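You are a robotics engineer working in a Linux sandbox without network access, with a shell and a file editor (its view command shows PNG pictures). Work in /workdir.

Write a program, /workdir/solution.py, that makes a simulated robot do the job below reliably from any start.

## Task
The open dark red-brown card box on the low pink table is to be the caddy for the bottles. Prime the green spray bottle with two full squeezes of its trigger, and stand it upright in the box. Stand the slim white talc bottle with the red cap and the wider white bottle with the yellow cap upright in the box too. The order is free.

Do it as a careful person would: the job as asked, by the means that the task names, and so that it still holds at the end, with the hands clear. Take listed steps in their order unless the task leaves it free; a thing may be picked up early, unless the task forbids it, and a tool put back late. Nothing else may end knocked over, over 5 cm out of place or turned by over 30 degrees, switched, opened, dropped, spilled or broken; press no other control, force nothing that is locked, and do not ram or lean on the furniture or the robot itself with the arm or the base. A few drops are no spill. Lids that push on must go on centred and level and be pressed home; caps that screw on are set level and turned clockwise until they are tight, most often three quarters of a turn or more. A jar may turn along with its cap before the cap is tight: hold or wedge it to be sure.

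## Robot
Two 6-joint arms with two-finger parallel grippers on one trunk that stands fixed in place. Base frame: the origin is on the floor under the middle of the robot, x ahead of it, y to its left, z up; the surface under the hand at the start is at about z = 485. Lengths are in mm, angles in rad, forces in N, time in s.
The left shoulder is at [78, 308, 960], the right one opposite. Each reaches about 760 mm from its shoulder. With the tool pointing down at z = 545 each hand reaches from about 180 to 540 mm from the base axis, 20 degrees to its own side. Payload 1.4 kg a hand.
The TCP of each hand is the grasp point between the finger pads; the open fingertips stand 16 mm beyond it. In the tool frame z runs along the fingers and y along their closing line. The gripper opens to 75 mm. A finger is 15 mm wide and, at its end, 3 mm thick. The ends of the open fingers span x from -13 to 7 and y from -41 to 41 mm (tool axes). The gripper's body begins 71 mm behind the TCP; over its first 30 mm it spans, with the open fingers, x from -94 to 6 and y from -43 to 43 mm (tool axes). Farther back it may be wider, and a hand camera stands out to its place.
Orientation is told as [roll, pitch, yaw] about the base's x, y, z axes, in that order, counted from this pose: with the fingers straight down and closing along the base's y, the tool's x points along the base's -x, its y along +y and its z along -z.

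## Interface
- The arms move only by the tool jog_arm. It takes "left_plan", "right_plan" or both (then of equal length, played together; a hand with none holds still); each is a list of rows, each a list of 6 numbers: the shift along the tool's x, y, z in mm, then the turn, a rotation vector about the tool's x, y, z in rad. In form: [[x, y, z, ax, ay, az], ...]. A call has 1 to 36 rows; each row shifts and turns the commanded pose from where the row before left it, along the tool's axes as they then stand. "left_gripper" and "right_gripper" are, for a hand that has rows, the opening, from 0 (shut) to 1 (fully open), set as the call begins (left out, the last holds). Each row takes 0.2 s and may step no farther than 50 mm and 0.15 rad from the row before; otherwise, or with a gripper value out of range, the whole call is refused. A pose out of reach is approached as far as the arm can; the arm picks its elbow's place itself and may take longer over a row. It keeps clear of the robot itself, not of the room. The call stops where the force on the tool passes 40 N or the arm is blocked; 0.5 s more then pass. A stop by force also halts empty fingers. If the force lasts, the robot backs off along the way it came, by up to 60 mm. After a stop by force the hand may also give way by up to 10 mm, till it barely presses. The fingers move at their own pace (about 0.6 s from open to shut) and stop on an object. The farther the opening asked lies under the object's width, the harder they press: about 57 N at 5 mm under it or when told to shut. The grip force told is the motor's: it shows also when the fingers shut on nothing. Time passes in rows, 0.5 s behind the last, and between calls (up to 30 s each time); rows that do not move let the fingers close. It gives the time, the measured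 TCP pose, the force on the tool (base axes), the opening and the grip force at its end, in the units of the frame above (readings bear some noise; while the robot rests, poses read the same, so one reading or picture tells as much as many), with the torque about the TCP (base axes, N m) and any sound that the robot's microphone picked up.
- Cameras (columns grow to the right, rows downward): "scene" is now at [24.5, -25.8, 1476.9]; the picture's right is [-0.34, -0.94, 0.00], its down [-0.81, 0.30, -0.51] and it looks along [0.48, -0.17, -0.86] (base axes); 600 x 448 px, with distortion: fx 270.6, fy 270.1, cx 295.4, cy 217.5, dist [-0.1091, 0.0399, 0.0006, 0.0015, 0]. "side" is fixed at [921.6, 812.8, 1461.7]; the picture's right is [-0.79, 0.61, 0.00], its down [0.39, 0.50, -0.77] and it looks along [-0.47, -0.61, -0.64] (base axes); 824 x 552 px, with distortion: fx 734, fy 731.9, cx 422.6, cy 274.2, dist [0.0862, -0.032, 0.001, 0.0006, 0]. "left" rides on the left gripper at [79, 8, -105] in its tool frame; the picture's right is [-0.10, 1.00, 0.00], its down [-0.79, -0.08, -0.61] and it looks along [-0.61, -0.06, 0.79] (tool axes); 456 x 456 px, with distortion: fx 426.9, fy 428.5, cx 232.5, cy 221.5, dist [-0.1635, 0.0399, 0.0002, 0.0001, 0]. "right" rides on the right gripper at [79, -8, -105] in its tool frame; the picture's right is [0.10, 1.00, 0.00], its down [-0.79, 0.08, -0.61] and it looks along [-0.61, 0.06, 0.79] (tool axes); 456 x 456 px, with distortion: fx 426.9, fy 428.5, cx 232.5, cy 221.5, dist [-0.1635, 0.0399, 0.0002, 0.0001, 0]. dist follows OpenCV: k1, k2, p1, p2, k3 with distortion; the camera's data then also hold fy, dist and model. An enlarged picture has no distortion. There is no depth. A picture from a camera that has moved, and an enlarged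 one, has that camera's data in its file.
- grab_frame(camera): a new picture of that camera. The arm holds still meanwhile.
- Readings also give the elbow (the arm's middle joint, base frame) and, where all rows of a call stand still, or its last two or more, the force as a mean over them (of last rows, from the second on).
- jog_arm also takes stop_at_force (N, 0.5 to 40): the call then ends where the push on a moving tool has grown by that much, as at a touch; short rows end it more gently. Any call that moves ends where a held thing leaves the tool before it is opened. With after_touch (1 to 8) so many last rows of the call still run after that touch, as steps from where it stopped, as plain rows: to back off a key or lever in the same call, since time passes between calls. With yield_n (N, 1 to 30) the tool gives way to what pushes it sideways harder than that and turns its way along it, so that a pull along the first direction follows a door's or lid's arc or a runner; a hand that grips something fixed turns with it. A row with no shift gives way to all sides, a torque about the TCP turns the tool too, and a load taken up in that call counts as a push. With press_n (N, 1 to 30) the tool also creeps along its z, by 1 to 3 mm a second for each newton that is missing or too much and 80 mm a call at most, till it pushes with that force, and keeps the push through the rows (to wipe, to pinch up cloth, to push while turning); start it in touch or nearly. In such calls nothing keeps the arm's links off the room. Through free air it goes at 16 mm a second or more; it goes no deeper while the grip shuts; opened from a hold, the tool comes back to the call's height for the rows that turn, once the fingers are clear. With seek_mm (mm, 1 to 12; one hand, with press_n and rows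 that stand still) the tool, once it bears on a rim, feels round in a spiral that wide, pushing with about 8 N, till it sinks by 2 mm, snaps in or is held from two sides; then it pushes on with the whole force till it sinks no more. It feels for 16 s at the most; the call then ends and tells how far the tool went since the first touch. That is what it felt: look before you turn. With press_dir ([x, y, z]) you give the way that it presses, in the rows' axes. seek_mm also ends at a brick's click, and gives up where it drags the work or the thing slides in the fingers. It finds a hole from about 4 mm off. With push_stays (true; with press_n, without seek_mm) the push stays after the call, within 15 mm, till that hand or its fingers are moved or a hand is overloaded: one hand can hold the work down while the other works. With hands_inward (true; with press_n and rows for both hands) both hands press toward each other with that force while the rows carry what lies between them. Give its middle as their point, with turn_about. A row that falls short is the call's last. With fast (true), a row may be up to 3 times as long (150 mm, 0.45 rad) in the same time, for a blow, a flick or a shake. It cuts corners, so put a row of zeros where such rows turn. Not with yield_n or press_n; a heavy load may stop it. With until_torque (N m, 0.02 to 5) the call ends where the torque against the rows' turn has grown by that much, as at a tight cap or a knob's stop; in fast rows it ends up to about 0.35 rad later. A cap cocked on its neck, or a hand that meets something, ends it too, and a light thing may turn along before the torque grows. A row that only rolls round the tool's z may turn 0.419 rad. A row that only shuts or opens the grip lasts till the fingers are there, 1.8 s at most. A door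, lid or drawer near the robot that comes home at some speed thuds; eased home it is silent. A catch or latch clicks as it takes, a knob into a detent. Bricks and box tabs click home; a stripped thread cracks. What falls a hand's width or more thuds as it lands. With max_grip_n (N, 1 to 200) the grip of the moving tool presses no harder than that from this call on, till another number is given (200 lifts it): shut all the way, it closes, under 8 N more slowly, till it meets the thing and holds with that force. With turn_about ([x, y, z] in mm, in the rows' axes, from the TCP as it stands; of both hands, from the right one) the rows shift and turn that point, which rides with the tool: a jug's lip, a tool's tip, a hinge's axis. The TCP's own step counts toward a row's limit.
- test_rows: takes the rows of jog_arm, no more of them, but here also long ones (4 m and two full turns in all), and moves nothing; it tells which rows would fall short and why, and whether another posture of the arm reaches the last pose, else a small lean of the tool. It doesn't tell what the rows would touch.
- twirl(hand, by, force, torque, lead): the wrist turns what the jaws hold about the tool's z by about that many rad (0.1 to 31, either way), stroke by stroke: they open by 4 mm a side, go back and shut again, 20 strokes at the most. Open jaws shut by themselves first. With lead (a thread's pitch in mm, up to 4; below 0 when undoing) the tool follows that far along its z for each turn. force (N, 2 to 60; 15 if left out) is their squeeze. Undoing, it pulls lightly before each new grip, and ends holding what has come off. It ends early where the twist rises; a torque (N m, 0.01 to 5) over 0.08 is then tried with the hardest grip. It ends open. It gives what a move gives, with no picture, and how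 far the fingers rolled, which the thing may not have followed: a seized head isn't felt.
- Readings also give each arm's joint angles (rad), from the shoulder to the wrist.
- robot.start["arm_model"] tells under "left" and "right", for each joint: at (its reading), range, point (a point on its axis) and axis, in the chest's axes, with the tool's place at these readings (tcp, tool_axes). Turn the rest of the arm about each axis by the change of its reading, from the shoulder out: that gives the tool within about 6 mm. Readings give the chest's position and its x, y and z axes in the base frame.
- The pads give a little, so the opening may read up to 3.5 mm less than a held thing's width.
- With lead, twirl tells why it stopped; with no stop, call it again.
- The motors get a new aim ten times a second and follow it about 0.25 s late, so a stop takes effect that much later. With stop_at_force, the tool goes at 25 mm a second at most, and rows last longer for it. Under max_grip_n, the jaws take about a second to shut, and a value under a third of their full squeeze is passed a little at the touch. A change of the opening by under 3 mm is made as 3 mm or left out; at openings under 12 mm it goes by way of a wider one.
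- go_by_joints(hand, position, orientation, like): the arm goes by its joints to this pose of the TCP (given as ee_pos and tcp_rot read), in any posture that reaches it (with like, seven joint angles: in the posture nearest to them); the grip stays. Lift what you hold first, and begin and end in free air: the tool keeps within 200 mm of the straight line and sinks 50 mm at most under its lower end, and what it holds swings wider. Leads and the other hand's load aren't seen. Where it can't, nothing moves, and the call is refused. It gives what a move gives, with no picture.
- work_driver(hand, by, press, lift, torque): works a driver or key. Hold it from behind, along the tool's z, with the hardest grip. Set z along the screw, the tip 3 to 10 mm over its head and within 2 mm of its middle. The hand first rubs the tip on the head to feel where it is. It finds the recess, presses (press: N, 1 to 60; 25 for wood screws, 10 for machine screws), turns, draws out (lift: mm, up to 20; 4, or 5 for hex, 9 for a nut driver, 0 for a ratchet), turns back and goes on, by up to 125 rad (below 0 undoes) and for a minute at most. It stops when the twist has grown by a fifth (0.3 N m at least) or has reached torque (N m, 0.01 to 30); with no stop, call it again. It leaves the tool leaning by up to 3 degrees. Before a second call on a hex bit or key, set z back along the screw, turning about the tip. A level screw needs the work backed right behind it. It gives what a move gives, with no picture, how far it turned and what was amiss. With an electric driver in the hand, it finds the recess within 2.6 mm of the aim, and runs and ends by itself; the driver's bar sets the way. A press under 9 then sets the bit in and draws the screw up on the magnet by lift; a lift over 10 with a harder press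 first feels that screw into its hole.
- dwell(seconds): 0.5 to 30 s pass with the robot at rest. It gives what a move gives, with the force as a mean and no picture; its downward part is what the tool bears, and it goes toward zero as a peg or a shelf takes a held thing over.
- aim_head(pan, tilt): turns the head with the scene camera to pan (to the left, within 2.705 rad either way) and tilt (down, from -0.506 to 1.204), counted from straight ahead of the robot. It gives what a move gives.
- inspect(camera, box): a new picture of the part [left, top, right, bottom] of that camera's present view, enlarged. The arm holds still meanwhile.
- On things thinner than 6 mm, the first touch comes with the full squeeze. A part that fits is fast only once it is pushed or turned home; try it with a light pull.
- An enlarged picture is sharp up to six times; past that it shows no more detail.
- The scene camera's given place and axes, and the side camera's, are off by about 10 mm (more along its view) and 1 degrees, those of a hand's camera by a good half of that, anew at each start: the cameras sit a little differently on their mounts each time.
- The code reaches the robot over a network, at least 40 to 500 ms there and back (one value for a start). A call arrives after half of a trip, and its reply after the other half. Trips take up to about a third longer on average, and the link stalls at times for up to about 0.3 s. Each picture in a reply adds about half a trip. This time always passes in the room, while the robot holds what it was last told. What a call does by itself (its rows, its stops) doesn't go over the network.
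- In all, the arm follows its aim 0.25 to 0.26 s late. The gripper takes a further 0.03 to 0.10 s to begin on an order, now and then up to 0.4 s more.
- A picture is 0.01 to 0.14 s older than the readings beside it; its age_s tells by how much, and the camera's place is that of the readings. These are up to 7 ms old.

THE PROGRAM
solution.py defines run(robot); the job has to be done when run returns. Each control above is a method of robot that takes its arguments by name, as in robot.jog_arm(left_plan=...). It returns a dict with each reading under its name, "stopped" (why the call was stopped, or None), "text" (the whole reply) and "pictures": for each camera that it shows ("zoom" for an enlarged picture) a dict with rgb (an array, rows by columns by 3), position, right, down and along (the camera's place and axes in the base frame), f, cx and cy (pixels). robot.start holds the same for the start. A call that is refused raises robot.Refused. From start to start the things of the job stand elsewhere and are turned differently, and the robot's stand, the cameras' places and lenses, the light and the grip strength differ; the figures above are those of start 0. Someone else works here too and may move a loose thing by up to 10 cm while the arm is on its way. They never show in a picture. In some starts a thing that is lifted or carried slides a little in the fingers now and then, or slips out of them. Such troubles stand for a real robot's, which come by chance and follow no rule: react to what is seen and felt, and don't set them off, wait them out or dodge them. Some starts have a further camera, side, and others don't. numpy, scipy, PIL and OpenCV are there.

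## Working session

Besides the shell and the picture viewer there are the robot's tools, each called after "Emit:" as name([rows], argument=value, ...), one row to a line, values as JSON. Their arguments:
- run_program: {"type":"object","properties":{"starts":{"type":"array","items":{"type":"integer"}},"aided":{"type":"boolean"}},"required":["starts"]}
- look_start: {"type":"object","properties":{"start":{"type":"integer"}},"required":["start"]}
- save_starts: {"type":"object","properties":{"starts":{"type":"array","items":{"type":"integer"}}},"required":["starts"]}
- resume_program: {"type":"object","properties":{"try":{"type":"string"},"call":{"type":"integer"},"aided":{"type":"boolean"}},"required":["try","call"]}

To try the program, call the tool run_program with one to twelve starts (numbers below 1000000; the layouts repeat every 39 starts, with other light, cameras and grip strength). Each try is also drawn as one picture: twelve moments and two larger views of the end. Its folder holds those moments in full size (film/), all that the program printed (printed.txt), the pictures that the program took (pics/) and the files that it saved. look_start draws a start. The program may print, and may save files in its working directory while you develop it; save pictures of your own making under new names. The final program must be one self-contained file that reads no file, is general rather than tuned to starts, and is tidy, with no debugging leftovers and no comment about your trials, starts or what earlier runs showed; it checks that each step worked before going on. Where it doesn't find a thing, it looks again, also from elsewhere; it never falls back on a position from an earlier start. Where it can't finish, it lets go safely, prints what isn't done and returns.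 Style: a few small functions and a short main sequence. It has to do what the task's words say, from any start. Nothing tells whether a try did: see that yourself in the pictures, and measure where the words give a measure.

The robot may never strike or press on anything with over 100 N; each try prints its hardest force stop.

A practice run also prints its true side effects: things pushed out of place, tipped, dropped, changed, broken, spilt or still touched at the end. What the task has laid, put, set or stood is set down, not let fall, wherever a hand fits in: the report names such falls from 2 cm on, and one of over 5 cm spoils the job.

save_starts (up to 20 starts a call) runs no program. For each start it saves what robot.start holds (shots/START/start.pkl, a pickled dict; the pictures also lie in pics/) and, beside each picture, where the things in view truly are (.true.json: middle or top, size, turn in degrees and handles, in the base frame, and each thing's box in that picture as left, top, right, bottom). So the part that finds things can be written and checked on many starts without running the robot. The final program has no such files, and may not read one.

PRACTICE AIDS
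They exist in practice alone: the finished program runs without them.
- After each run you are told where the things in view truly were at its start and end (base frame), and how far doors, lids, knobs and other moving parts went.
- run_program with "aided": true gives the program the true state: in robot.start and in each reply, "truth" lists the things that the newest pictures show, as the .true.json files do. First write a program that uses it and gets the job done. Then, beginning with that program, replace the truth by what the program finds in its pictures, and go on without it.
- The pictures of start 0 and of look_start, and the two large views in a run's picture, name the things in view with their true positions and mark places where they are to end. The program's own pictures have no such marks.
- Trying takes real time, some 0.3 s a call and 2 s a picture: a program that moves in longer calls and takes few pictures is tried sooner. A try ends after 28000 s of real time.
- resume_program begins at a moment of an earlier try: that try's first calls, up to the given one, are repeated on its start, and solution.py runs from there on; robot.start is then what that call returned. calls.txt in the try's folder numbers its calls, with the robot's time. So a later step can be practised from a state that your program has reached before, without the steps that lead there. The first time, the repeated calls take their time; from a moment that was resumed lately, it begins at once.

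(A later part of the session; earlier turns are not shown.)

View /workdir/pics/z.png

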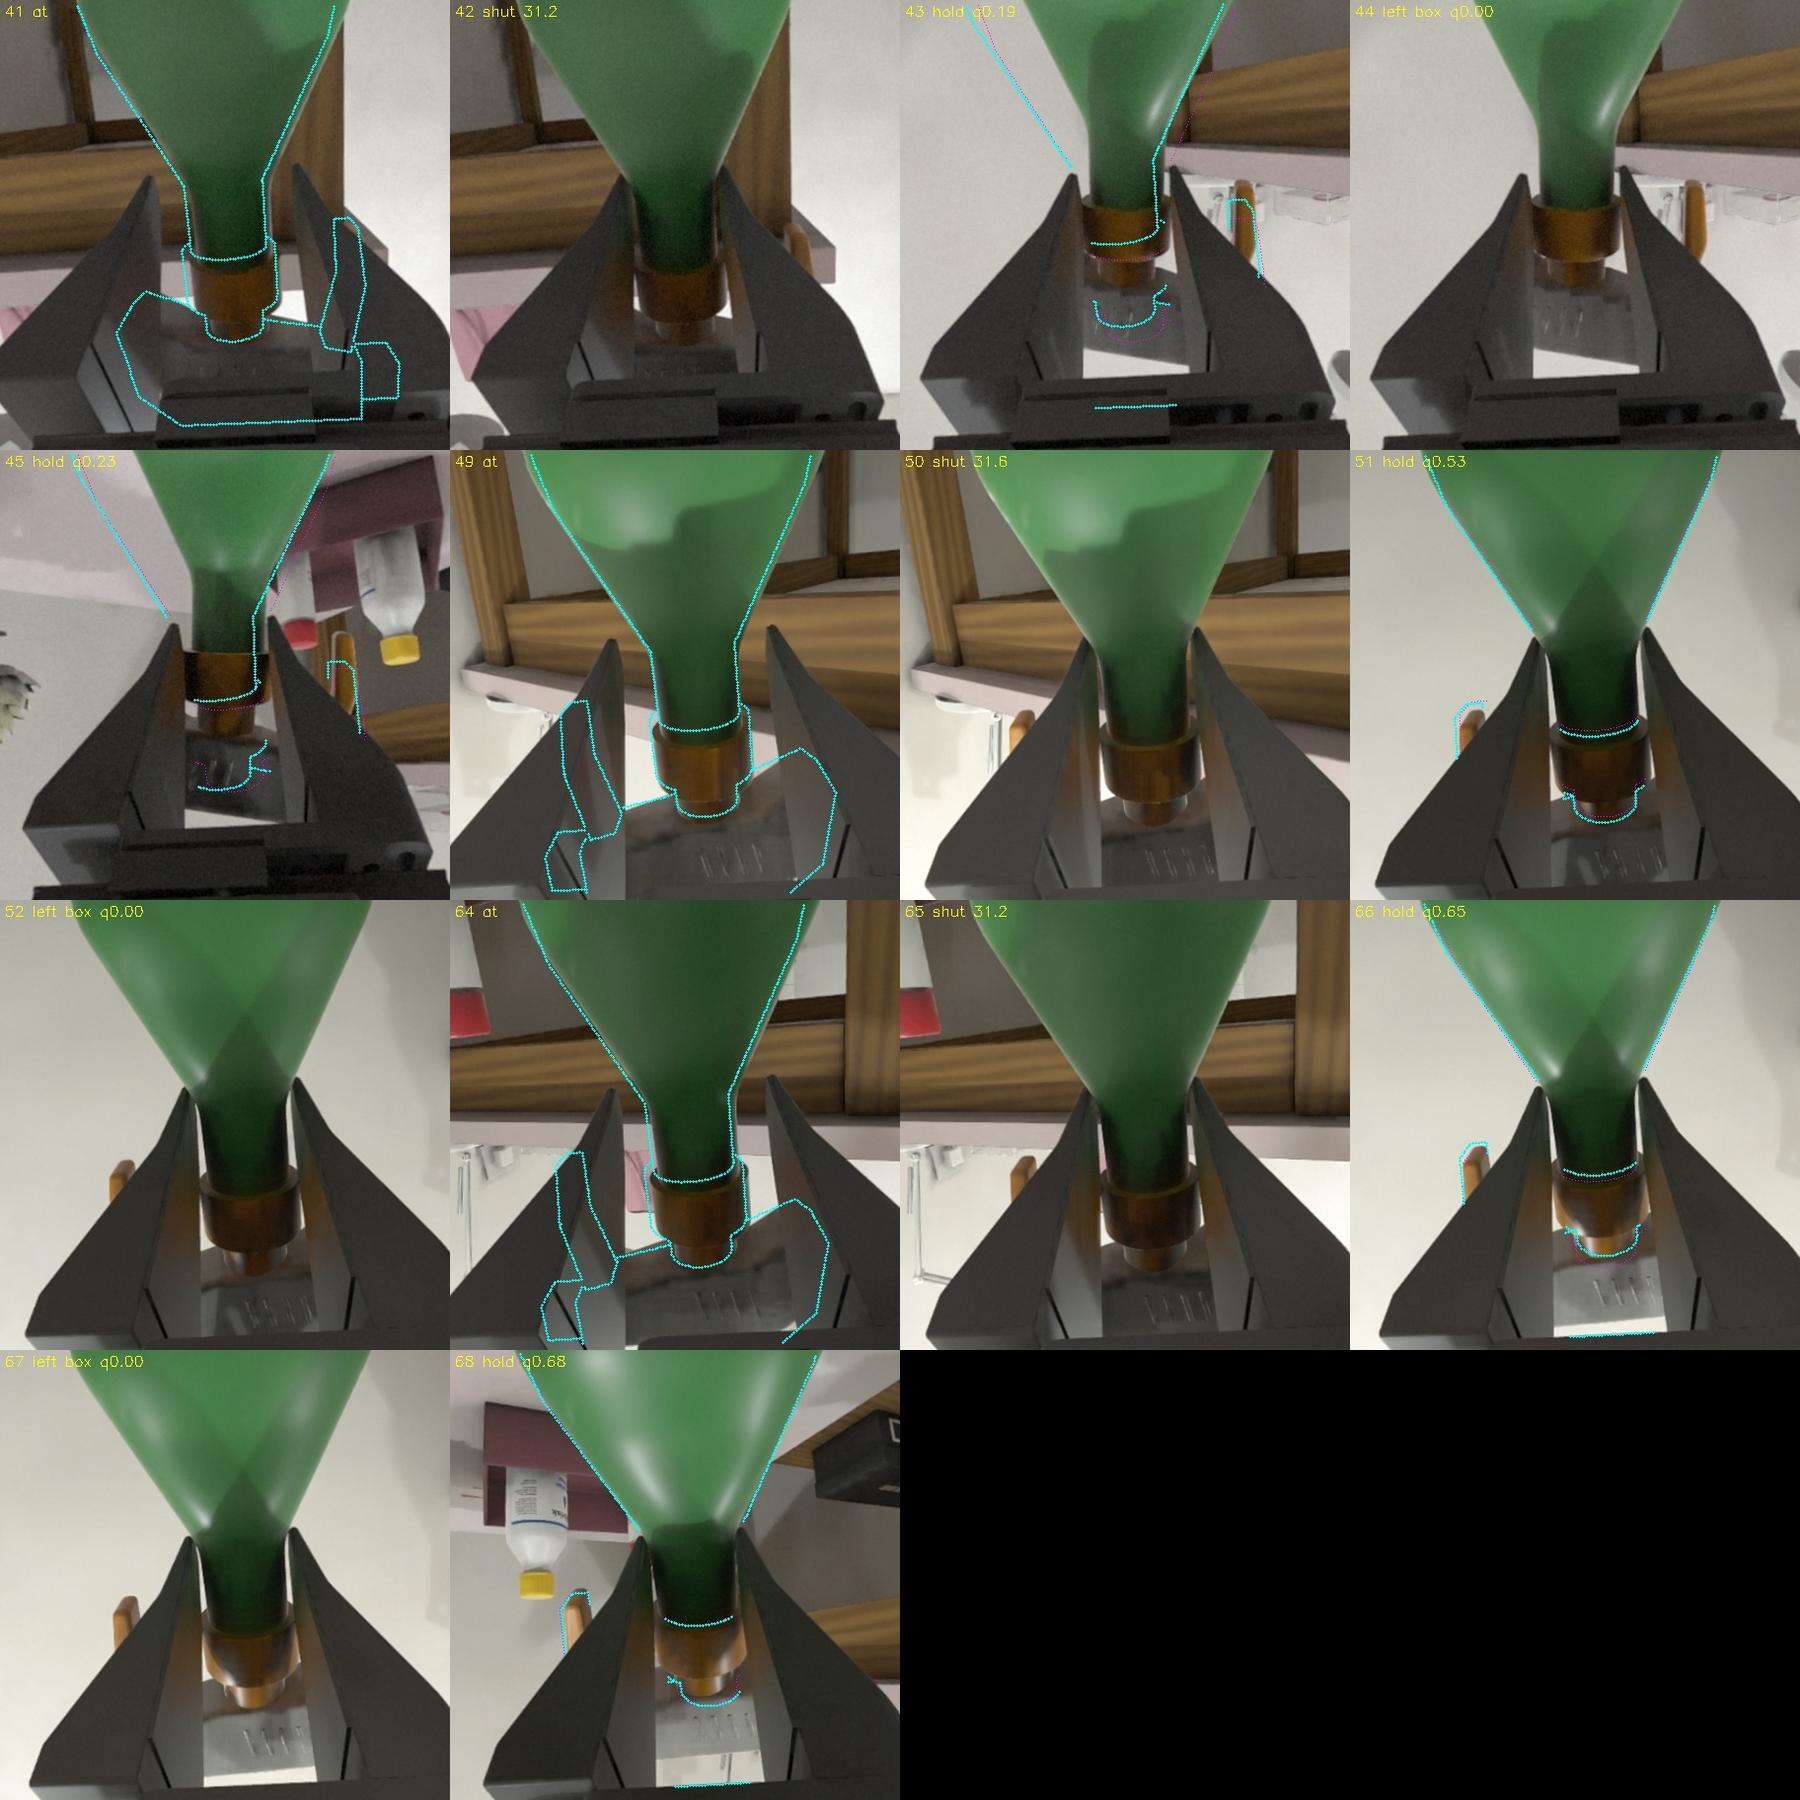

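```bash
cd /workdir; cat build.sh ed.py; wc -l src/*.py; cat src/kin.py src/hand.py
```

```text
#!/bin/bash
cd /workdir; cat src/kin.py src/cam.py src/vis.py src/hand.py src/plan.py src/job.py > solution.py
[ "$1" = final ] || cat src/debug.py >> solution.py
python -c "import ast;ast.parse(open('solution.py').read())" && wc -l solution.py
def sub(f,a,b,n=1):
    s=open(f).read(); assert s.count(a)>=1,(f,a); open(f,'w').write(s.replace(a,b) if n==0 else s.replace(a,b,n))
K,C,V,H,P,J,D=('src/%s.py'%n for n in('kin','cam','vis','hand','plan','job','debug'))
   65 src/cam.py
  112 src/debug.py
   13 src/exp.py
  193 src/hand.py
  261 src/job.py
  122 src/kin.py
  233 src/plan.py
  288 src/vis.py
 1287 total
"""Prime the spray bottle and stand it, the talc bottle and the wide bottle upright in the card box.

The head camera maps the table. Each hand's own camera then guides that hand and teaches it how far its readings
are off. Grasps, places and paths are chosen among many candidates by their room and the joints' range.
Lengths are in mm, angles in rad; poses are 4 x 4 matrices, a thing's with its origin in the middle of its foot.
"""
from collections import namedtuple
from functools import reduce

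import cv2
import numpy as np
from numpy.linalg import inv, norm
from scipy.optimize import least_squares
from scipy.spatial import ConvexHull
from scipy.spatial.transform import Rotation

TABLE = 485.0
UP = np.array([0.0, 0.0, 1.0])
TOOL_DOWN = np.diag([-1.0, 1.0, -1.0])


class Trouble(Exception):
    """A step didn't work out, and the table has to be looked at again."""


def require(condition, complaint):
    if not condition:
        raise Trouble(complaint)


# ---------------------------------------------------------------- poses and the arms' geometry

BASE = {"left": np.array([60.0, 300.0, 960.0]), "right": np.array([60.0, -300.0, 960.0])}
SHOULDER, UPPER, FORE, CRANK, WRIST = 20.0, 264.0, 252.2, 0.2402, 74.0
WRIST_TO_TCP = np.array([44.5, 0.0, 166.0])
LOW = np.array([-2.5, -1.49, 0.5, -1.49, -1.49, -2.01])
HIGH = np.array([2.5, 2.01, 3.0, 1.49, 1.49, 2.01])
SPARE_RANGE = 0.03


def turn(vector):
    vector = np.asarray(vector, float)
    return Rotation.from_rotvec(vector.reshape(-1, 3)).as_matrix().reshape(vector.shape + (3,))


def about(axis, angle):
    return turn(np.multiply.outer(angle, np.eye(3)["xyz".index(axis)]))


def pose(position=(0, 0, 0), rotation=np.eye(3)):
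    position, rotation = np.asarray(position, float), np.asarray(rotation, float)
    T = np.zeros(np.broadcast_shapes(position.shape[:-1], rotation.shape[:-2]) + (4, 4))
    T[..., :3, :3], T[..., :3, 3], T[..., 3, 3] = rotation, position, 1
    return T


def apply(T, points):
    return points @ np.swapaxes(T[..., :3, :3], -1, -2) + T[..., None, :3, 3]


def dot(a, b):
    return (a * b).sum(-1)


def grid(*axes):
    return [values.ravel() for values in np.meshgrid(*axes, indexing="ij")]


def step_between(A, B):
    D = inv(A) @ B
    return np.concatenate([D[..., :3, 3], Rotation.from_matrix(D[..., :3, :3]).as_rotvec()], -1)


def stepped(A, step):
    return A @ pose(step[..., :3], turn(step[..., 3:]))


def apart(A, B):
    """How far two poses differ, a turn counting as what it does at a hand's length."""
    step = step_between(A, B)
    return max(norm(step[:3]), 100 * norm(step[3:]))


def tool_axes(heading, tilt):
    """Fingers closing level and leaning from straight down toward the heading."""
    return about("z", heading) @ about("y", -tilt) @ TOOL_DOWN


def arm_joints(side, q):
    """Where the elbow and the two wrist joints are."""
    point, points = BASE[side] + about("z", q[..., 0]) @ [SHOULDER, 0, 0], []
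    for length, angle in ((UPPER, q[..., 1]), (FORE, q[..., 1:3].sum(-1) - CRANK), (WRIST, q[..., 1:4].sum(-1))):
        point = point + length * np.stack([np.sin(angle) * np.cos(q[..., 0]), np.sin(angle) * np.sin(q[..., 0]),
                                           np.cos(angle)], -1)
        points.append(point)
    return points


def forward(side, q):
    R = about("z", q[..., 0]) @ about("y", q[..., 1:4].sum(-1)) @ about("x", -q[..., 4]) @ about("z", q[..., 5])
    return pose(arm_joints(side, q)[-1] + R @ WRIST_TO_TCP, R)


def inverse(side, T):
    """The joint angles for tool poses; the elbow comes out straight where they are out of reach."""
    x, z = T[..., :3, 0], T[..., :3, 2]
    w = T[..., :3, 3] - T[..., :3, :3] @ WRIST_TO_TCP - BASE[side]
    swing = np.arctan2(w[..., 1], w[..., 0])
    out = np.stack([np.cos(swing), np.sin(swing), 0 * swing], -1)
    pitch = np.arctan2(dot(z, out), z[..., 2]) % (2 * np.pi)
    r = dot(w, out) - SHOULDER - WRIST * np.sin(pitch)
    h = w[..., 2] - WRIST * np.cos(pitch)
    bend = np.arccos(np.clip((r * r + h * h - UPPER ** 2 - FORE ** 2) / (2 * UPPER * FORE), -1, 1))
    lift = np.arctan2(r, h) - np.arctan2(FORE * np.sin(bend), UPPER + FORE * np.cos(bend))
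    unrolled = out * np.cos(pitch)[..., None] - UP * np.sin(pitch)[..., None]
    roll = np.arctan2(dot(x, np.cross(z, unrolled)), dot(x, unrolled))
    yaw = np.arcsin(np.clip(dot(z, np.cross(UP, out)), -1, 1))
    return np.stack([swing, lift, bend + CRANK, pitch - lift - bend - CRANK, yaw, roll], -1)


def read_pose(reply, side):
    return pose(reply[side + "_ee_pos"], Rotation.from_euler("xyz", reply[side + "_tcp_rot"]).as_matrix() @ TOOL_DOWN)


# ---------------------------------------------------------------- one hand

ERROR_SPREAD = np.diag([0.015, 0.015, 0.02, 0.045, 0.045, 0.045, 15, 15, 5]) ** 2
ERROR_DRIFT = np.diag([0.002, 0.002, 0.002, 0.005, 0.005, 0.005, 2, 2, 1.2]) ** 2
FRICTION = np.array([0.003, 0.01, 0.004, 0.004, 0.005, 0.004])
GIVE_UNDER_SPRAY = np.array([0, 0.07, 0.11, 0.53, 0.55, 0]) / 1000  # rad for each mm of lever
BRISK, SLOW = 40, 14


class Hand:
    """One arm with its gripper and camera. Its error is six joint offsets and a shift, learnt from the pictures."""

    def __init__(self, robot, side):
        self.robot, self.side = robot, side
        self.reading, self.gap = read_pose(robot.start, side), robot.start[side + "_finger_gap"]
        self.aim, self.drag = self.reading, np.zeros(6)
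        self.error, self.doubt, self.learnt_at = np.zeros(9), ERROR_SPREAD, self.q
        self.camera = inv(self.reading) @ View(robot.start["pictures"][side]).pose
        self.finger_maps, self.mount = 0, np.eye(4)
        self.load = self.hold = None
        self.mishaps = []
        self.rest = pose([330, 1.4 * BASE[side][1], 920], TOOL_DOWN)

    def joints(self, T):
        return inverse(self.side, pose(-self.error[6:]) @ T) - self.error[:6]

    def tool(self, q, change=0):
        error = self.error + change
        return pose(error[6:]) @ forward(self.side, q + error[:6])

    @property
    def q(self):
        return inverse(self.side, self.reading)

    @property
    def pose(self):
        return self.tool(self.q)

    def reach(self, poses):
        """Joint angles for poses; where a joint is at its end, the position is kept rather than the turn."""
        wanted, weights = self.joints(poses), np.array([1, 1, 1, 40, 40, 40])
        q = wanted.clip(LOW, HIGH)
        for _ in range(4 if (q != wanted).any() else 0):
            tool = self.tool(q)
            slopes = np.stack([step_between(tool, self.tool(q + change)) * weights / 1e-4 for change in 1e-4 * np.eye(6)], -1)
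            slopes *= ((q > LOW) & (q < HIGH))[..., None, :]
            change = np.linalg.pinv(slopes) @ (step_between(tool, poses) * weights)[..., None]
            q = (q + change[..., 0].clip(-0.2, 0.2)).clip(LOW, HIGH)
        return q

    def levers(self, q):
        """By how many mm each joint lifts the hand for a rad."""
        return np.stack([(self.tool(q + change) - self.tool(q))[..., 2, 3] / 1e-4 for change in 1e-4 * np.eye(6)], -1)

    def borne(self):
        """The joint angles that the arm has to be told to stay where it is with its load."""
        return self.q + self.drag + (self.load == "spray") * GIVE_UNDER_SPRAY * self.levers(self.q)

    def jog(self, rows, **options):
        """Play rows, and keep account of the pose that the arm has been told."""
        for part in np.split(np.array(rows, float), range(36, len(rows), 36)):
            reply = self.robot.jog_arm(**{self.side + "_plan": part.tolist()}, **options)
            self.reading, self.gap = read_pose(reply, self.side), reply[self.side + "_finger_gap"]
            cut_short = reply["stopped"] or "out of reach" in reply["text"]
            self.aim = forward(self.side, self.borne()) if cut_short or not self.load else reduce(stepped, part, self.aim)
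            require(not reply["stopped"], f"the {self.side} arm was stopped: {reply['stopped']}")
            if cut_short:
                break

    def grip(self, gap, force=200, aside=0):
        """Set the fingers' gap, while the hand moves aside along their closing line."""
        rows = [[0, aside / 2, 0, 0, 0, 0]] * 2 + [[0] * 6] * (5 if gap == 0 else 2)
        self.jog(rows, max_grip_n=force, **{self.side + "_gripper": gap / 75})

    def line(self, A, B):
        """Joint angles along the straight way between two poses, as far as the joints go."""
        return self.reach(stepped(A, np.linspace(0, 1, 20)[:, None] * step_between(A, B)))

    def sweeps(self, first, last):
        """Joint angles on an easy arc between two postures and, if there is one, on an arc that steadies the load."""
        path = np.linspace(first, last, 50)
        yield path
        if self.load:
            poses = self.tool(path)
            axis = (poses @ self.hold)[:, :3, 2]
            wanted = np.linspace(axis[0], axis[-1], len(path))
            poses[:, :3, :3] = turn(np.cross(axis, wanted / norm(wanted, axis=1, keepdims=True))) @ poses[:, :3, :3]
            path = self.joints(poses)
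            if np.abs(path - path.clip(LOW, HIGH)).max() < SPARE_RANGE and np.abs(np.diff(path, axis=0)).max() < 0.2:
                yield path

    def lean(self, poses):
        """How far from upright a held bottle would be at these poses of the hand."""
        return np.arccos(np.clip((poses @ self.hold)[..., 2, 2], -1, 1)) if self.load else np.zeros(len(poses))

    def carried(self):
        """The balls that cover the held bottle, in the tool's frame."""
        return np.c_[apply(self.hold, BALLS[self.load][:, :3]), BALLS[self.load][:, 3]] if self.load else ()

    def follow(self, path, pace):
        """Run along a path of joint angles, the command leading by what the load and the joints' friction take up."""
        sag, commands = inverse(self.side, self.aim) - self.q - self.drag, []
        for q, change in zip(path, np.diff(path, axis=0, prepend=[self.q])):
            self.drag = (self.drag + 1.5 * change).clip(-FRICTION, FRICTION)
            commands.append(q + sag + self.drag)
        if apart(self.tool(commands[-1]), self.tool(path[-1])) > 62:
            # An arm that ends far behind its command counts as blocked, so friction is left to hold it up.
            self.drag = -FRICTION * np.tanh(sag / 0.02)
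            commands.append(path[-1] + sag + self.drag)
        self.command(commands, pace)

    def take_up(self, name, hold):
        """Begin to bear a bottle that the fingers have shut on."""
        self.load, self.hold = name, hold
        self.command([self.q + 0.8 * (self.borne() - self.q)], SLOW)

    def relax(self):
        """Take the command back to where the arm is, so that it bears no load and won't spring up without one."""
        self.drag = np.zeros(6)
        self.command([self.q], SLOW / 2)

    def command(self, path, pace):
        """Tell the arm a path of joint angles, easing in and out, at up to pace mm a row."""
        path = np.vstack([inverse(self.side, self.aim), np.clip(path, LOW - SPARE_RANGE, HIGH + SPARE_RANGE)])
        steps = step_between(forward(self.side, path[:-1]), forward(self.side, path[1:]))
        effort = np.r_[0, np.maximum(norm(steps[:, :3], axis=1), 330 * norm(steps[:, 3:], axis=1)).cumsum()] / pace
        eased = effort[-1] * (1 - np.cos(np.linspace(0, np.pi, int(1.6 * effort[-1]) + 2))) / 2
        poses = forward(self.side, np.stack([np.interp(eased, effort, q) for q in path.T], 1))
        self.jog(step_between(poses[:-1], poses[1:]))

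    def slide(self, goal, within=2.0):
        """Go straight to the goal, then make up for what the soft joints fall short of it."""
        goal = self.tool(self.reach(goal))
        for count in range(6):
            if apart(self.pose, goal) < within + 0.6 * count:
                break
            self.follow(self.line(self.pose, goal), SLOW)

    def lower(self, goal):
        """Sink in steps toward the goal until the hand follows no more, and give how far above the goal that was."""
        short = 0.0
        for count in range(40):
            height = self.pose[2, 3] - goal[2, 3]
            step = 10 if height > 22 else 4
            self.follow(self.line(self.pose, pose(UP * (height - step)) @ goal), SLOW)
            sunk = height - (self.pose[2, 3] - goal[2, 3])
            short = short + step - sunk if count and sunk < 0.6 * step else 0
            if short > 1.3 * step or height - sunk < -25:
                break
        self.relax()
        return self.pose[2, 3] - goal[2, 3]

    def view(self):
        """A picture from the hand's camera, whose seat is checked against the open fingertips in it."""
        view = View(self.robot.grab_frame(camera=self.side)["pictures"][self.side])
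        self.reading, view.pose = view.pose @ inv(self.camera), self.camera
        if self.gap > 73:
            self.finger_maps = self.finger_maps + finger_edges(view)
            self.mount = mount_correction(view, self.finger_maps)
        view.pose = self.mount @ self.camera
        jaw = JAW - [0, (75 - self.gap) / 2, 0]
        view.hide(jaw, jaw * [1, -1, 1], PALM)
        view.pose = self.pose @ view.pose
        return view

    def check_hold(self, view):
        """See whether the held bottle has slid or swung between the pads, and blank it out of the view."""
        axes = np.kron(np.eye(2), self.pose[:3, :3])
        spread = axes @ np.diag([7, 1.5, 7, 0.02, 0.1, 0.03]) ** 2 @ axes.T
        found = track(view, self.load, self.pose @ self.hold, spread)
        if found.match > CLEAR_MATCH:
            self.hold = inv(self.pose) @ found.pose
        view.hide(*(apply(self.pose @ self.hold, part) for _, part in SHAPES[self.load]))

    def sight(self, name, T, astray):
        """Look for a thing that should be near T. Learn the arm's error from it and give its pose, or None."""
        view, centre, before = self.view(), centre_of(T, name), self.pose
        if self.load:
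            self.check_hold(view)
        carried = inv(before) @ pose(centre)
        effect = np.stack([step_between(self.tool(self.q, change) @ carried, pose(centre)) / 1e-4
                           for change in 1e-4 * np.eye(9)], 1)
        doubt = self.doubt + ERROR_DRIFT * (1 + 5 * min(norm(self.q - self.learnt_at), 1.5))
        spread = effect @ doubt @ effect.T + looseness(name, T, astray)
        found = track(view, name, T, spread)
        if found.match < LEAST_MATCH or found.move @ inv(spread) @ found.move > 30:
            return None
        gain = doubt @ effect.T @ inv(spread)
        self.error, self.doubt = self.error + gain @ found.move, doubt - gain @ (spread - found.spread) @ gain.T
        self.learnt_at = self.q
        return resting(self.pose @ inv(before) @ found.pose, name, lowest(T, name))
```

```bash
cd /workdir; cat src/plan.py
```

```text
# ---------------------------------------------------------------- choosing grasps, places and paths

# Upright prisms with rounded corners: middle x and z, half sizes, corner radius.
BULK = {
    "talc": [(0, 55, 0, 0, 55, 15)],
    "wide": [(0, 52, 0, 0, 52, 24), (0, 120, 0, 0, 16, 14)],
    "spray": [(0, 60, 14.5, 0, 60, 26), (-8, 170, 36, 0, 55, 14)],
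    "box": [(0, 25, 73.5, 81, 25, 1.5)],
    "flask": [(0, 117, 0, 0, 117, 36)],
    "posy": [(0, 162, 0, 0, 46, 92), (0, 113, 0, 0, 113, 64)],
    "trunk": [(0, 860, 140, 410, 53, 30), (0, 420, 110, 380, 420, 10)],
    "shoulder": [(0, 130, 0, 0, 200, 75)],
    "other arm": [(-100, 200, 120, 0, 220, 110)],
}
# Balls (x, y, z, radius) that cover a shut finger, the rest of the hand, and each bottle below the fingers.
FINGER_BALLS = np.array([(0, 1.5, 10, 6), (-4, 1.5, -4, 8), (-2, 4, -24, 8), (-26, 3, -22, 8), (-4, 11, -48, 11),
                         (-30, 10, -46, 12), (-58, 5, -48, 11), (-45, 8, -72, 16), (-10, 8, -72, 15)])
BODY_BALLS = np.array([(x, y, -86, 17) for x in (-79, -9) for y in (-28, 0, 28)] + [
    (-44, 0, -112, 40), (-44, 0, -166, 44), (15, 0, -128, 22), (52, 0, -125, 22), (88, 0, -116, 28)], float)
BALLS = {"talc": np.array([(0, 0, z, 15) for z in (12, 40, 66, 96)], float),
         "wide": np.array([(0, 0, z, 24) for z in (20, 50, 80)], float),
         "spray": np.array([(x, 0, z, 26) for z in (22, 66) for x in (-15, 15)] + [(0, 0, 125, 22), (-40, 0, 185, 20)], float)}
BOX_INSIDE, BOX_FLOOR, WALL_GAP = np.array([72.0, 79.5]), 4.0, 14.0
AMPLE, WRIST_JOINTS = np.array([0.1, 0.1, 0.15, 0.08, 0.1, 0.1]), np.array([0, 0, 0, 1, 1, 1])
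CAMERA = np.array([79.0, 0.0, -105.0])
STAND_OFF, HOVER = 100, pose(75 * UP)
RELAY, TOO_DEAR = 10, 60

Grasp = namedtuple("Grasp", "pose away width opening cost askew")
Step = namedtuple("Step", "action name hand grasp spin place")


def distance_to(name, T, points):
    x, y, z = np.tensordot(T[:3, :3].T, points - T[:3, 3], (1, -1))
    distances = []
    for mid_x, mid_z, half_x, half_y, half_z, radius in BULK[name]:
        ahead, aside = abs(x - mid_x) - half_x, abs(y) - half_y
        across = np.hypot(ahead.clip(0), aside.clip(0)) + np.maximum(ahead, aside).clip(None, 0)
        distances.append(np.maximum((abs(across) if name == "box" else across) - radius, abs(z - mid_z) - half_z))
    return np.min(distances, 0)


def penalty(margin, ample):
    """1 for an ample margin, growing steeply as it shrinks."""
    return (ample / np.maximum(margin, ample / 100)) ** 2


def grasps(height, width, opening, tilts, headings=(0,), x=0, short=0, slant=0, cost=0, askew=0):
    """Ways to put the pads on a point of a thing, with the tool's pose told in the thing's frame."""
    return [Grasp(pose([x, 0, height], tool_axes(*np.radians([heading, tilt]))) @ pose([5, 0, -short]),
                  np.array([slant, 0, -1]), width, opening, cost + (abs(tilt - 18) / 60) ** 2, askew)
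            for heading in headings for tilt in tilts]


TILTS, LOW_TILTS = (-60, -45, -30, -15, 0, 15, 30, 40, 50, 60, 70), (30, 40, 50, 60, 70, 80)
GRASPS = {
    "talc": grasps(86, 30, 58, TILTS) + grasps(99, 30, 58, LOW_TILTS, short=3, cost=2)
    + grasps(80, 30, 50, (-65, 55, 65, 75), short=7, cost=2),
    "wide": grasps(79, 45, 75, TILTS) + grasps(126, 28, 58, LOW_TILTS, short=3, cost=2),
    "spray": grasps(210, 22, 75, TILTS, (0, 180), slant=0.6, askew=12)
    + grasps(148, 28, 48, (-85, -72, -55), (-90, -60, -30, 0, 30, 60, 90), short=3, cost=15, askew=1e4)
    + grasps(150, 28, 48, (67, 78, 90), (90, 108, 180, 252, 270), short=3, cost=15, askew=1e4),
}
PINCHES = [grasp for height, tilt, cost in ((159, -85, 0), (159, -75, 0), (155, -63, 8), (155, 78, 1), (159, 90, 0))
           for grasp in grasps(height, 62, 75, [tilt], (90, -90), x=-14.5, short=7, cost=cost)]
# Turns about its axis by which a bottle may be put or taken; shutting on the spray's flat head turns it into line.
SPINS = {name: np.radians(np.arange(0, 360, 10 if name in ROUND else 360)) for name in BOTTLES}
TAKING_SPINS = SPINS | {"spray": np.radians([0, -15, 15, -30, 30])}


def spun(places, spins):
    return places[..., None, :, :] @ pose(rotation=about("z", spins))


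class Layout:
    """The things on the table. It puts a cost on poses of the hands among them: the less room, the dearer."""

    def __init__(self, hands, things, spots, verge):
        self.hands, self.things, self.spots, self.verge = hands, things, np.array(spots), verge
        self.fence = ConvexHull([(0, 0), (100, 150), (100, -300), *spots]).equations

    def clearance(self, hand, q, opening, ignore=None, carried=()):
        """The least gap between the arm and the things, the robot itself or the unknown room round the table."""
        finger = FINGER_BALLS + [0, opening / 2, 0, 0]
        balls = np.array([*finger, *finger * [1, -1, 1, 1], *BODY_BALLS, *carried])
        elbow, wrist, _ = arm_joints(hand.side, q)
        forearm = wrist[:, None] + np.array([[0], [0.25], [0.5]]) * (elbow - wrist)[:, None]
        points, as_read = (np.concatenate([apply(T, balls[:, :3]), forearm], 1) for T in (hand.tool(q), forward(hand.side, q)))
        other = next(other for other in self.hands if other is not hand)
        body = {"trunk": np.eye(4), "shoulder": pose(BASE[hand.side]), "other arm": pose(other.rest[:3, 3])}
        inside = self.verge - (points[..., :2] @ self.fence[:, :2].T + self.fence[:, 2]).max(-1)
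        gaps = [points[..., 2] - TABLE, np.maximum(inside, points[..., 2] - TABLE - 320)]
        gaps += [distance_to(name, T, points) for name, T in self.things.items() if name != ignore]
        gaps += [distance_to(name, T, as_read) for name, T in body.items()]
        return (np.min(gaps, 0) - np.r_[balls[:, 3], 42, 38, 38]).min(-1)

    def cost(self, hand, stages, ignore=None, carried=(), ample=18):
        """The cost of the worst of some stages: poses, the fingers' opening and how far the wrist may fall short."""
        joints = [hand.joints(poses) for poses, _, _ in stages]
        strain = np.max([penalty(np.minimum(q - LOW, HIGH - q) + slack * WRIST_JOINTS, AMPLE).max(-1)
                         for q, (_, _, slack) in zip(joints, stages)], 0)
        crowding = np.zeros_like(strain)
        for q, (_, opening, _) in zip(joints, stages):
            able = strain + crowding < TOO_DEAR
            crowding[able] = np.maximum(crowding[able], penalty(self.clearance(hand, q[able], opening, ignore, carried), ample))
        return strain + crowding + 0.15 * (joints[0][..., 4:] ** 2).sum(-1)

    def grasp_cost(self, hand, name, grasp, poses):
        """The cost of coming to these poses along the fingers, and of rising from them with the bottle."""
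        stages = [(poses @ pose(grasp.away * STAND_OFF * share), grasp.opening, 0.1 * share) for share in (0, 0.5, 1)]
        cost = self.cost(hand, stages + [(HOVER @ poses, grasp.width, 0.03)], name)
        if name == "spray" and grasp.width < 40 and (able := cost < TOO_DEAR).any():
            cost[able] += (hand.levers(hand.joints(poses[able])) ** 2 @ GIVE_UNDER_SPRAY / 58) ** 8
        return cost + 5 * sum(norm((poses - T) * [100, 100, 100, 1], axis=(-2, -1)) < 70 for T in hand.mishaps)

    def grasp_costs(self, name, places, choice, spins):
        """By place, hand, grasp and spin."""
        places = spun(places, spins)
        return np.array([[self.grasp_cost(hand, name, grasp, places @ grasp.pose) + grasp.cost + grasp.askew * spins ** 2
                          for grasp in choice] for hand in self.hands]).transpose(2, 0, 1, 3)

    def viewpoint(self, hand, point, lowest=0):
        """A pose from which the hand's camera sees the point well, past the fingers and what they hold."""
        heading, tilt, distance, aside = grid(np.radians(np.arange(0, 360, 15)), np.radians(np.arange(-30, 61, 10)),
                                              np.arange(280, 600, 50), (-0.27, 0.27) if hand.load else (0,))
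        axes = tool_axes(heading, tilt)
        seen = CAMERA + distance[:, None] * (np.array([-0.42, 0, 0.9]) + np.outer(aside, [0, 1, 0]))
        poses = pose(point - (axes @ seen[..., None])[..., 0], axes)
        cost = self.cost(hand, [(poses, 75, 0)], None, hand.carried(), 50) + (distance / 250) ** 2 + ((tilt + 0.15) / 0.6) ** 2
        sight_line = point + np.linspace(0.25, 1, 12)[:, None, None] * (apply(poses, CAMERA[None])[:, 0] - point)
        for name, T in {**self.things, "trunk": np.eye(4)}.items():
            cost += 4 * (1 - distance_to(name, T, sight_line).min(0) / 50).clip(0, 2) * (norm(T[:2, 3] - point[:2]) > 20)
        return poses[np.argmin(cost + 12 * hand.lean(poses) ** 2 + np.maximum(lowest - poses[:, 2, 3], 0))]

    def way(self, hand, goal):
        """Paths of joint angles to the goal, each with its least room: up and out as far as need be, across and down."""
        start, ways = hand.pose, []
        for level, least_x in zip(*grid(np.arange(min(start[2, 3], goal[2, 3]), 1000, 30), (0, 330, 420))):
            above_start, above_goal = (pose(np.maximum(T[:3, 3], [least_x, -np.inf, level]), T[:3, :3]) for T in (start, goal))
            rise, sink = hand.line(start, above_start), hand.line(above_goal, goal)
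            for across in hand.sweeps(rise[-1], sink[0]):
                q = np.vstack([rise, across, sink])
                steps = norm(np.diff(q, axis=0) * [400, 400, 300, 200, 200, 60], axis=1)
                room = self.clearance(hand, q, hand.gap, None, hand.carried())
                unease = 1 + 60 * np.exp(-room / 14) + 6 * hand.lean(hand.tool(q)) ** 2
                ways.append(((steps + (steps / 20) ** 2) @ unease[1:], room, (rise, across, sink)))
        _, room, paths = min(ways, key=lambda way: way[0])
        require(room.min() > min(room[0], room[-1], 5) - 10, f"the {hand.side} hand has no free way")
        return zip(paths, map(np.min, np.split(room, [len(paths[0]), -len(paths[2])])))

    def gaps(self, name, places, ignore):
        """The least gap between a bottle at each of the places and the other things."""
        points = apply(places, BALLS[name][:, :3])
        gaps = [distance_to(other, T, points) - BALLS[name][:, 3] for other, T in self.things.items() if other not in ignore]
        return np.min(gaps, (0, 2), initial=500) if gaps else np.full(len(places), 500)

    def slots(self, name, last):
        """Places in the box and their costs; all but the last bottle keep near the walls."""
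        radius = BALLS[name][0, 3]
        x, y, yaw = grid(*np.outer(BOX_INSIDE - radius - WALL_GAP, np.linspace(-1, 1, 9 if name == "spray" else 5)),
                         np.radians(np.arange(0, 360, 22.5 if name == "spray" else 360)))
        places = pose(np.c_[x, y, BOX_FLOOR + 0 * x], about("z", yaw))
        walls = (BOX_INSIDE - np.abs(apply(places, BALLS[name][:2, :3])[..., :2])).min(1) - radius
        places = self.things["box"] @ places
        cost = penalty(walls.min(1), 22) + penalty(self.gaps(name, places, [name, "box"]), 22)
        cost += 0 if last else (walls.sum(1) - 2 * WALL_GAP) / 3
        best = np.argsort(cost)[:min(400, (cost < 40).sum())]
        return places[best], cost[best]

    def stations(self, name):
        """Free places on the table, between where things stood, at which a bottle can be taken anew."""
        fence = ConvexHull(self.spots, qhull_options="QJ").equations
        x, y, yaw = grid(*(np.arange(low, high, 45) for low, high in zip(self.spots.min(0), self.spots.max(0))),
                         np.radians(np.arange(0, 360, 30 if name == "spray" else 360)))
        places = pose(np.c_[x, y, TABLE + 0 * x], about("z", yaw))
        places = places[((np.c_[x, y] @ fence[:, :2].T + fence[:, 2]).max(1) < -5) & (x > 290)]
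        if "box" in self.things:
            places = places[(np.abs((inv(self.things["box"]) @ places)[:, :2, 3]) > BOX_INSIDE).any(1)]
        cost = penalty(self.gaps(name, places, [name]), 35)
        return places[cost < 4], cost[cost < 4]

    def step(self, action, name, costs, place=None):
        hand, grasp, spin = np.unravel_index(np.argmin(costs), costs.shape)
        choice = PINCHES if action == "prime" else GRASPS[name]
        return Step(action, name, self.hands[hand], choice[grasp], pose(rotation=about("z", TAKING_SPINS[name][spin])), place)

    def routes(self, name, take, put, to_prime, stations, fees):
        """By slot, the costs of going on from where the bottle is and by way of each station; also those of the grips."""
        places = np.vstack([self.things[name][None], stations])
        grip = np.vstack([take.min(-1)[None], self.grasp_costs(name, stations, GRASPS[name], SPINS[name]).min(-1)])
        onward, pinch = (grip + put[:, None]).min((2, 3)), None
        if to_prime:
            pinch = self.grasp_costs(name, places, PINCHES, SPINS[name]) + 2 * TOO_DEAR * (places[:, 2:3, 2:3, None] < PLUMB)
            relayed = (grip[1:] + (fees + onward[:, 1:])[..., None, None]).min(1, initial=np.inf)
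            onward = pinch.min((1, 2, 3)) + (grip + np.minimum(put, relayed)[:, None]).min((2, 3))
        return onward + np.r_[0, fees + (grip[0] + grip[1:]).min((1, 2))], grip, pinch

    def ways_in(self, name, last, to_prime):
        """The cheapest ways to get a bottle to some different slots: cost, slot and first step."""
        (slots, slot_cost), (stations, fees) = self.slots(name, last), self.stations(name)
        take = self.grasp_costs(name, self.things[name][None], GRASPS[name], TAKING_SPINS[name])[0]
        put = self.grasp_costs(name, slots, GRASPS[name], SPINS[name]).min(-1) + slot_cost[:, None, None]
        costs, grip, pinch = self.routes(name, take, put, to_prime, stations[:0], fees[:0])
        if costs.min(initial=np.inf) > (24 if last else 14):
            costs, grip, pinch = self.routes(name, take, put, to_prime, stations, fees + RELAY)
        ways = []
        for slot in np.argsort(costs.min(1)):
            via = np.argmin(costs[slot])
            if costs[slot, via] < 1.5 * TOO_DEAR and all(norm(slots[slot, :2, 3] - way[1][:2, 3]) > 45 for way in ways):
                if via:
                    step = self.step("shift", name, take + grip[via, ..., None], stations[via - 1])
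                elif to_prime:
                    step = self.step("prime", name, pinch[0])
                else:
                    step = self.step("stow", name, take + put[slot, ..., None], inv(self.things["box"]) @ slots[slot])
                ways.append((costs[slot, via], slots[slot], step))
        return ways[:1 if last else 4]

    def plan(self, names, to_prime, bound=np.inf):
        """The cost of a good order and arrangement for the bottles that are left, and its first step."""
        best = (min(bound, 2 * TOO_DEAR * len(names)), None)
        for name in names:
            others = [other for other in names if other != name]
            for cost, slot, step in self.ways_in(name, not others, to_prime and name == "spray"):
                if cost + 3 * len(others) < best[0]:
                    after = Layout(self.hands, {**self.things, name: slot}, self.spots, self.verge)
                    cost += after.plan(others, to_prime, best[0] - cost)[0]
                    best = (cost, step) if cost < best[0] - 1e-6 else best
                if best[1] and best[0] < 14 * len(names):
                    return best
        return best
```

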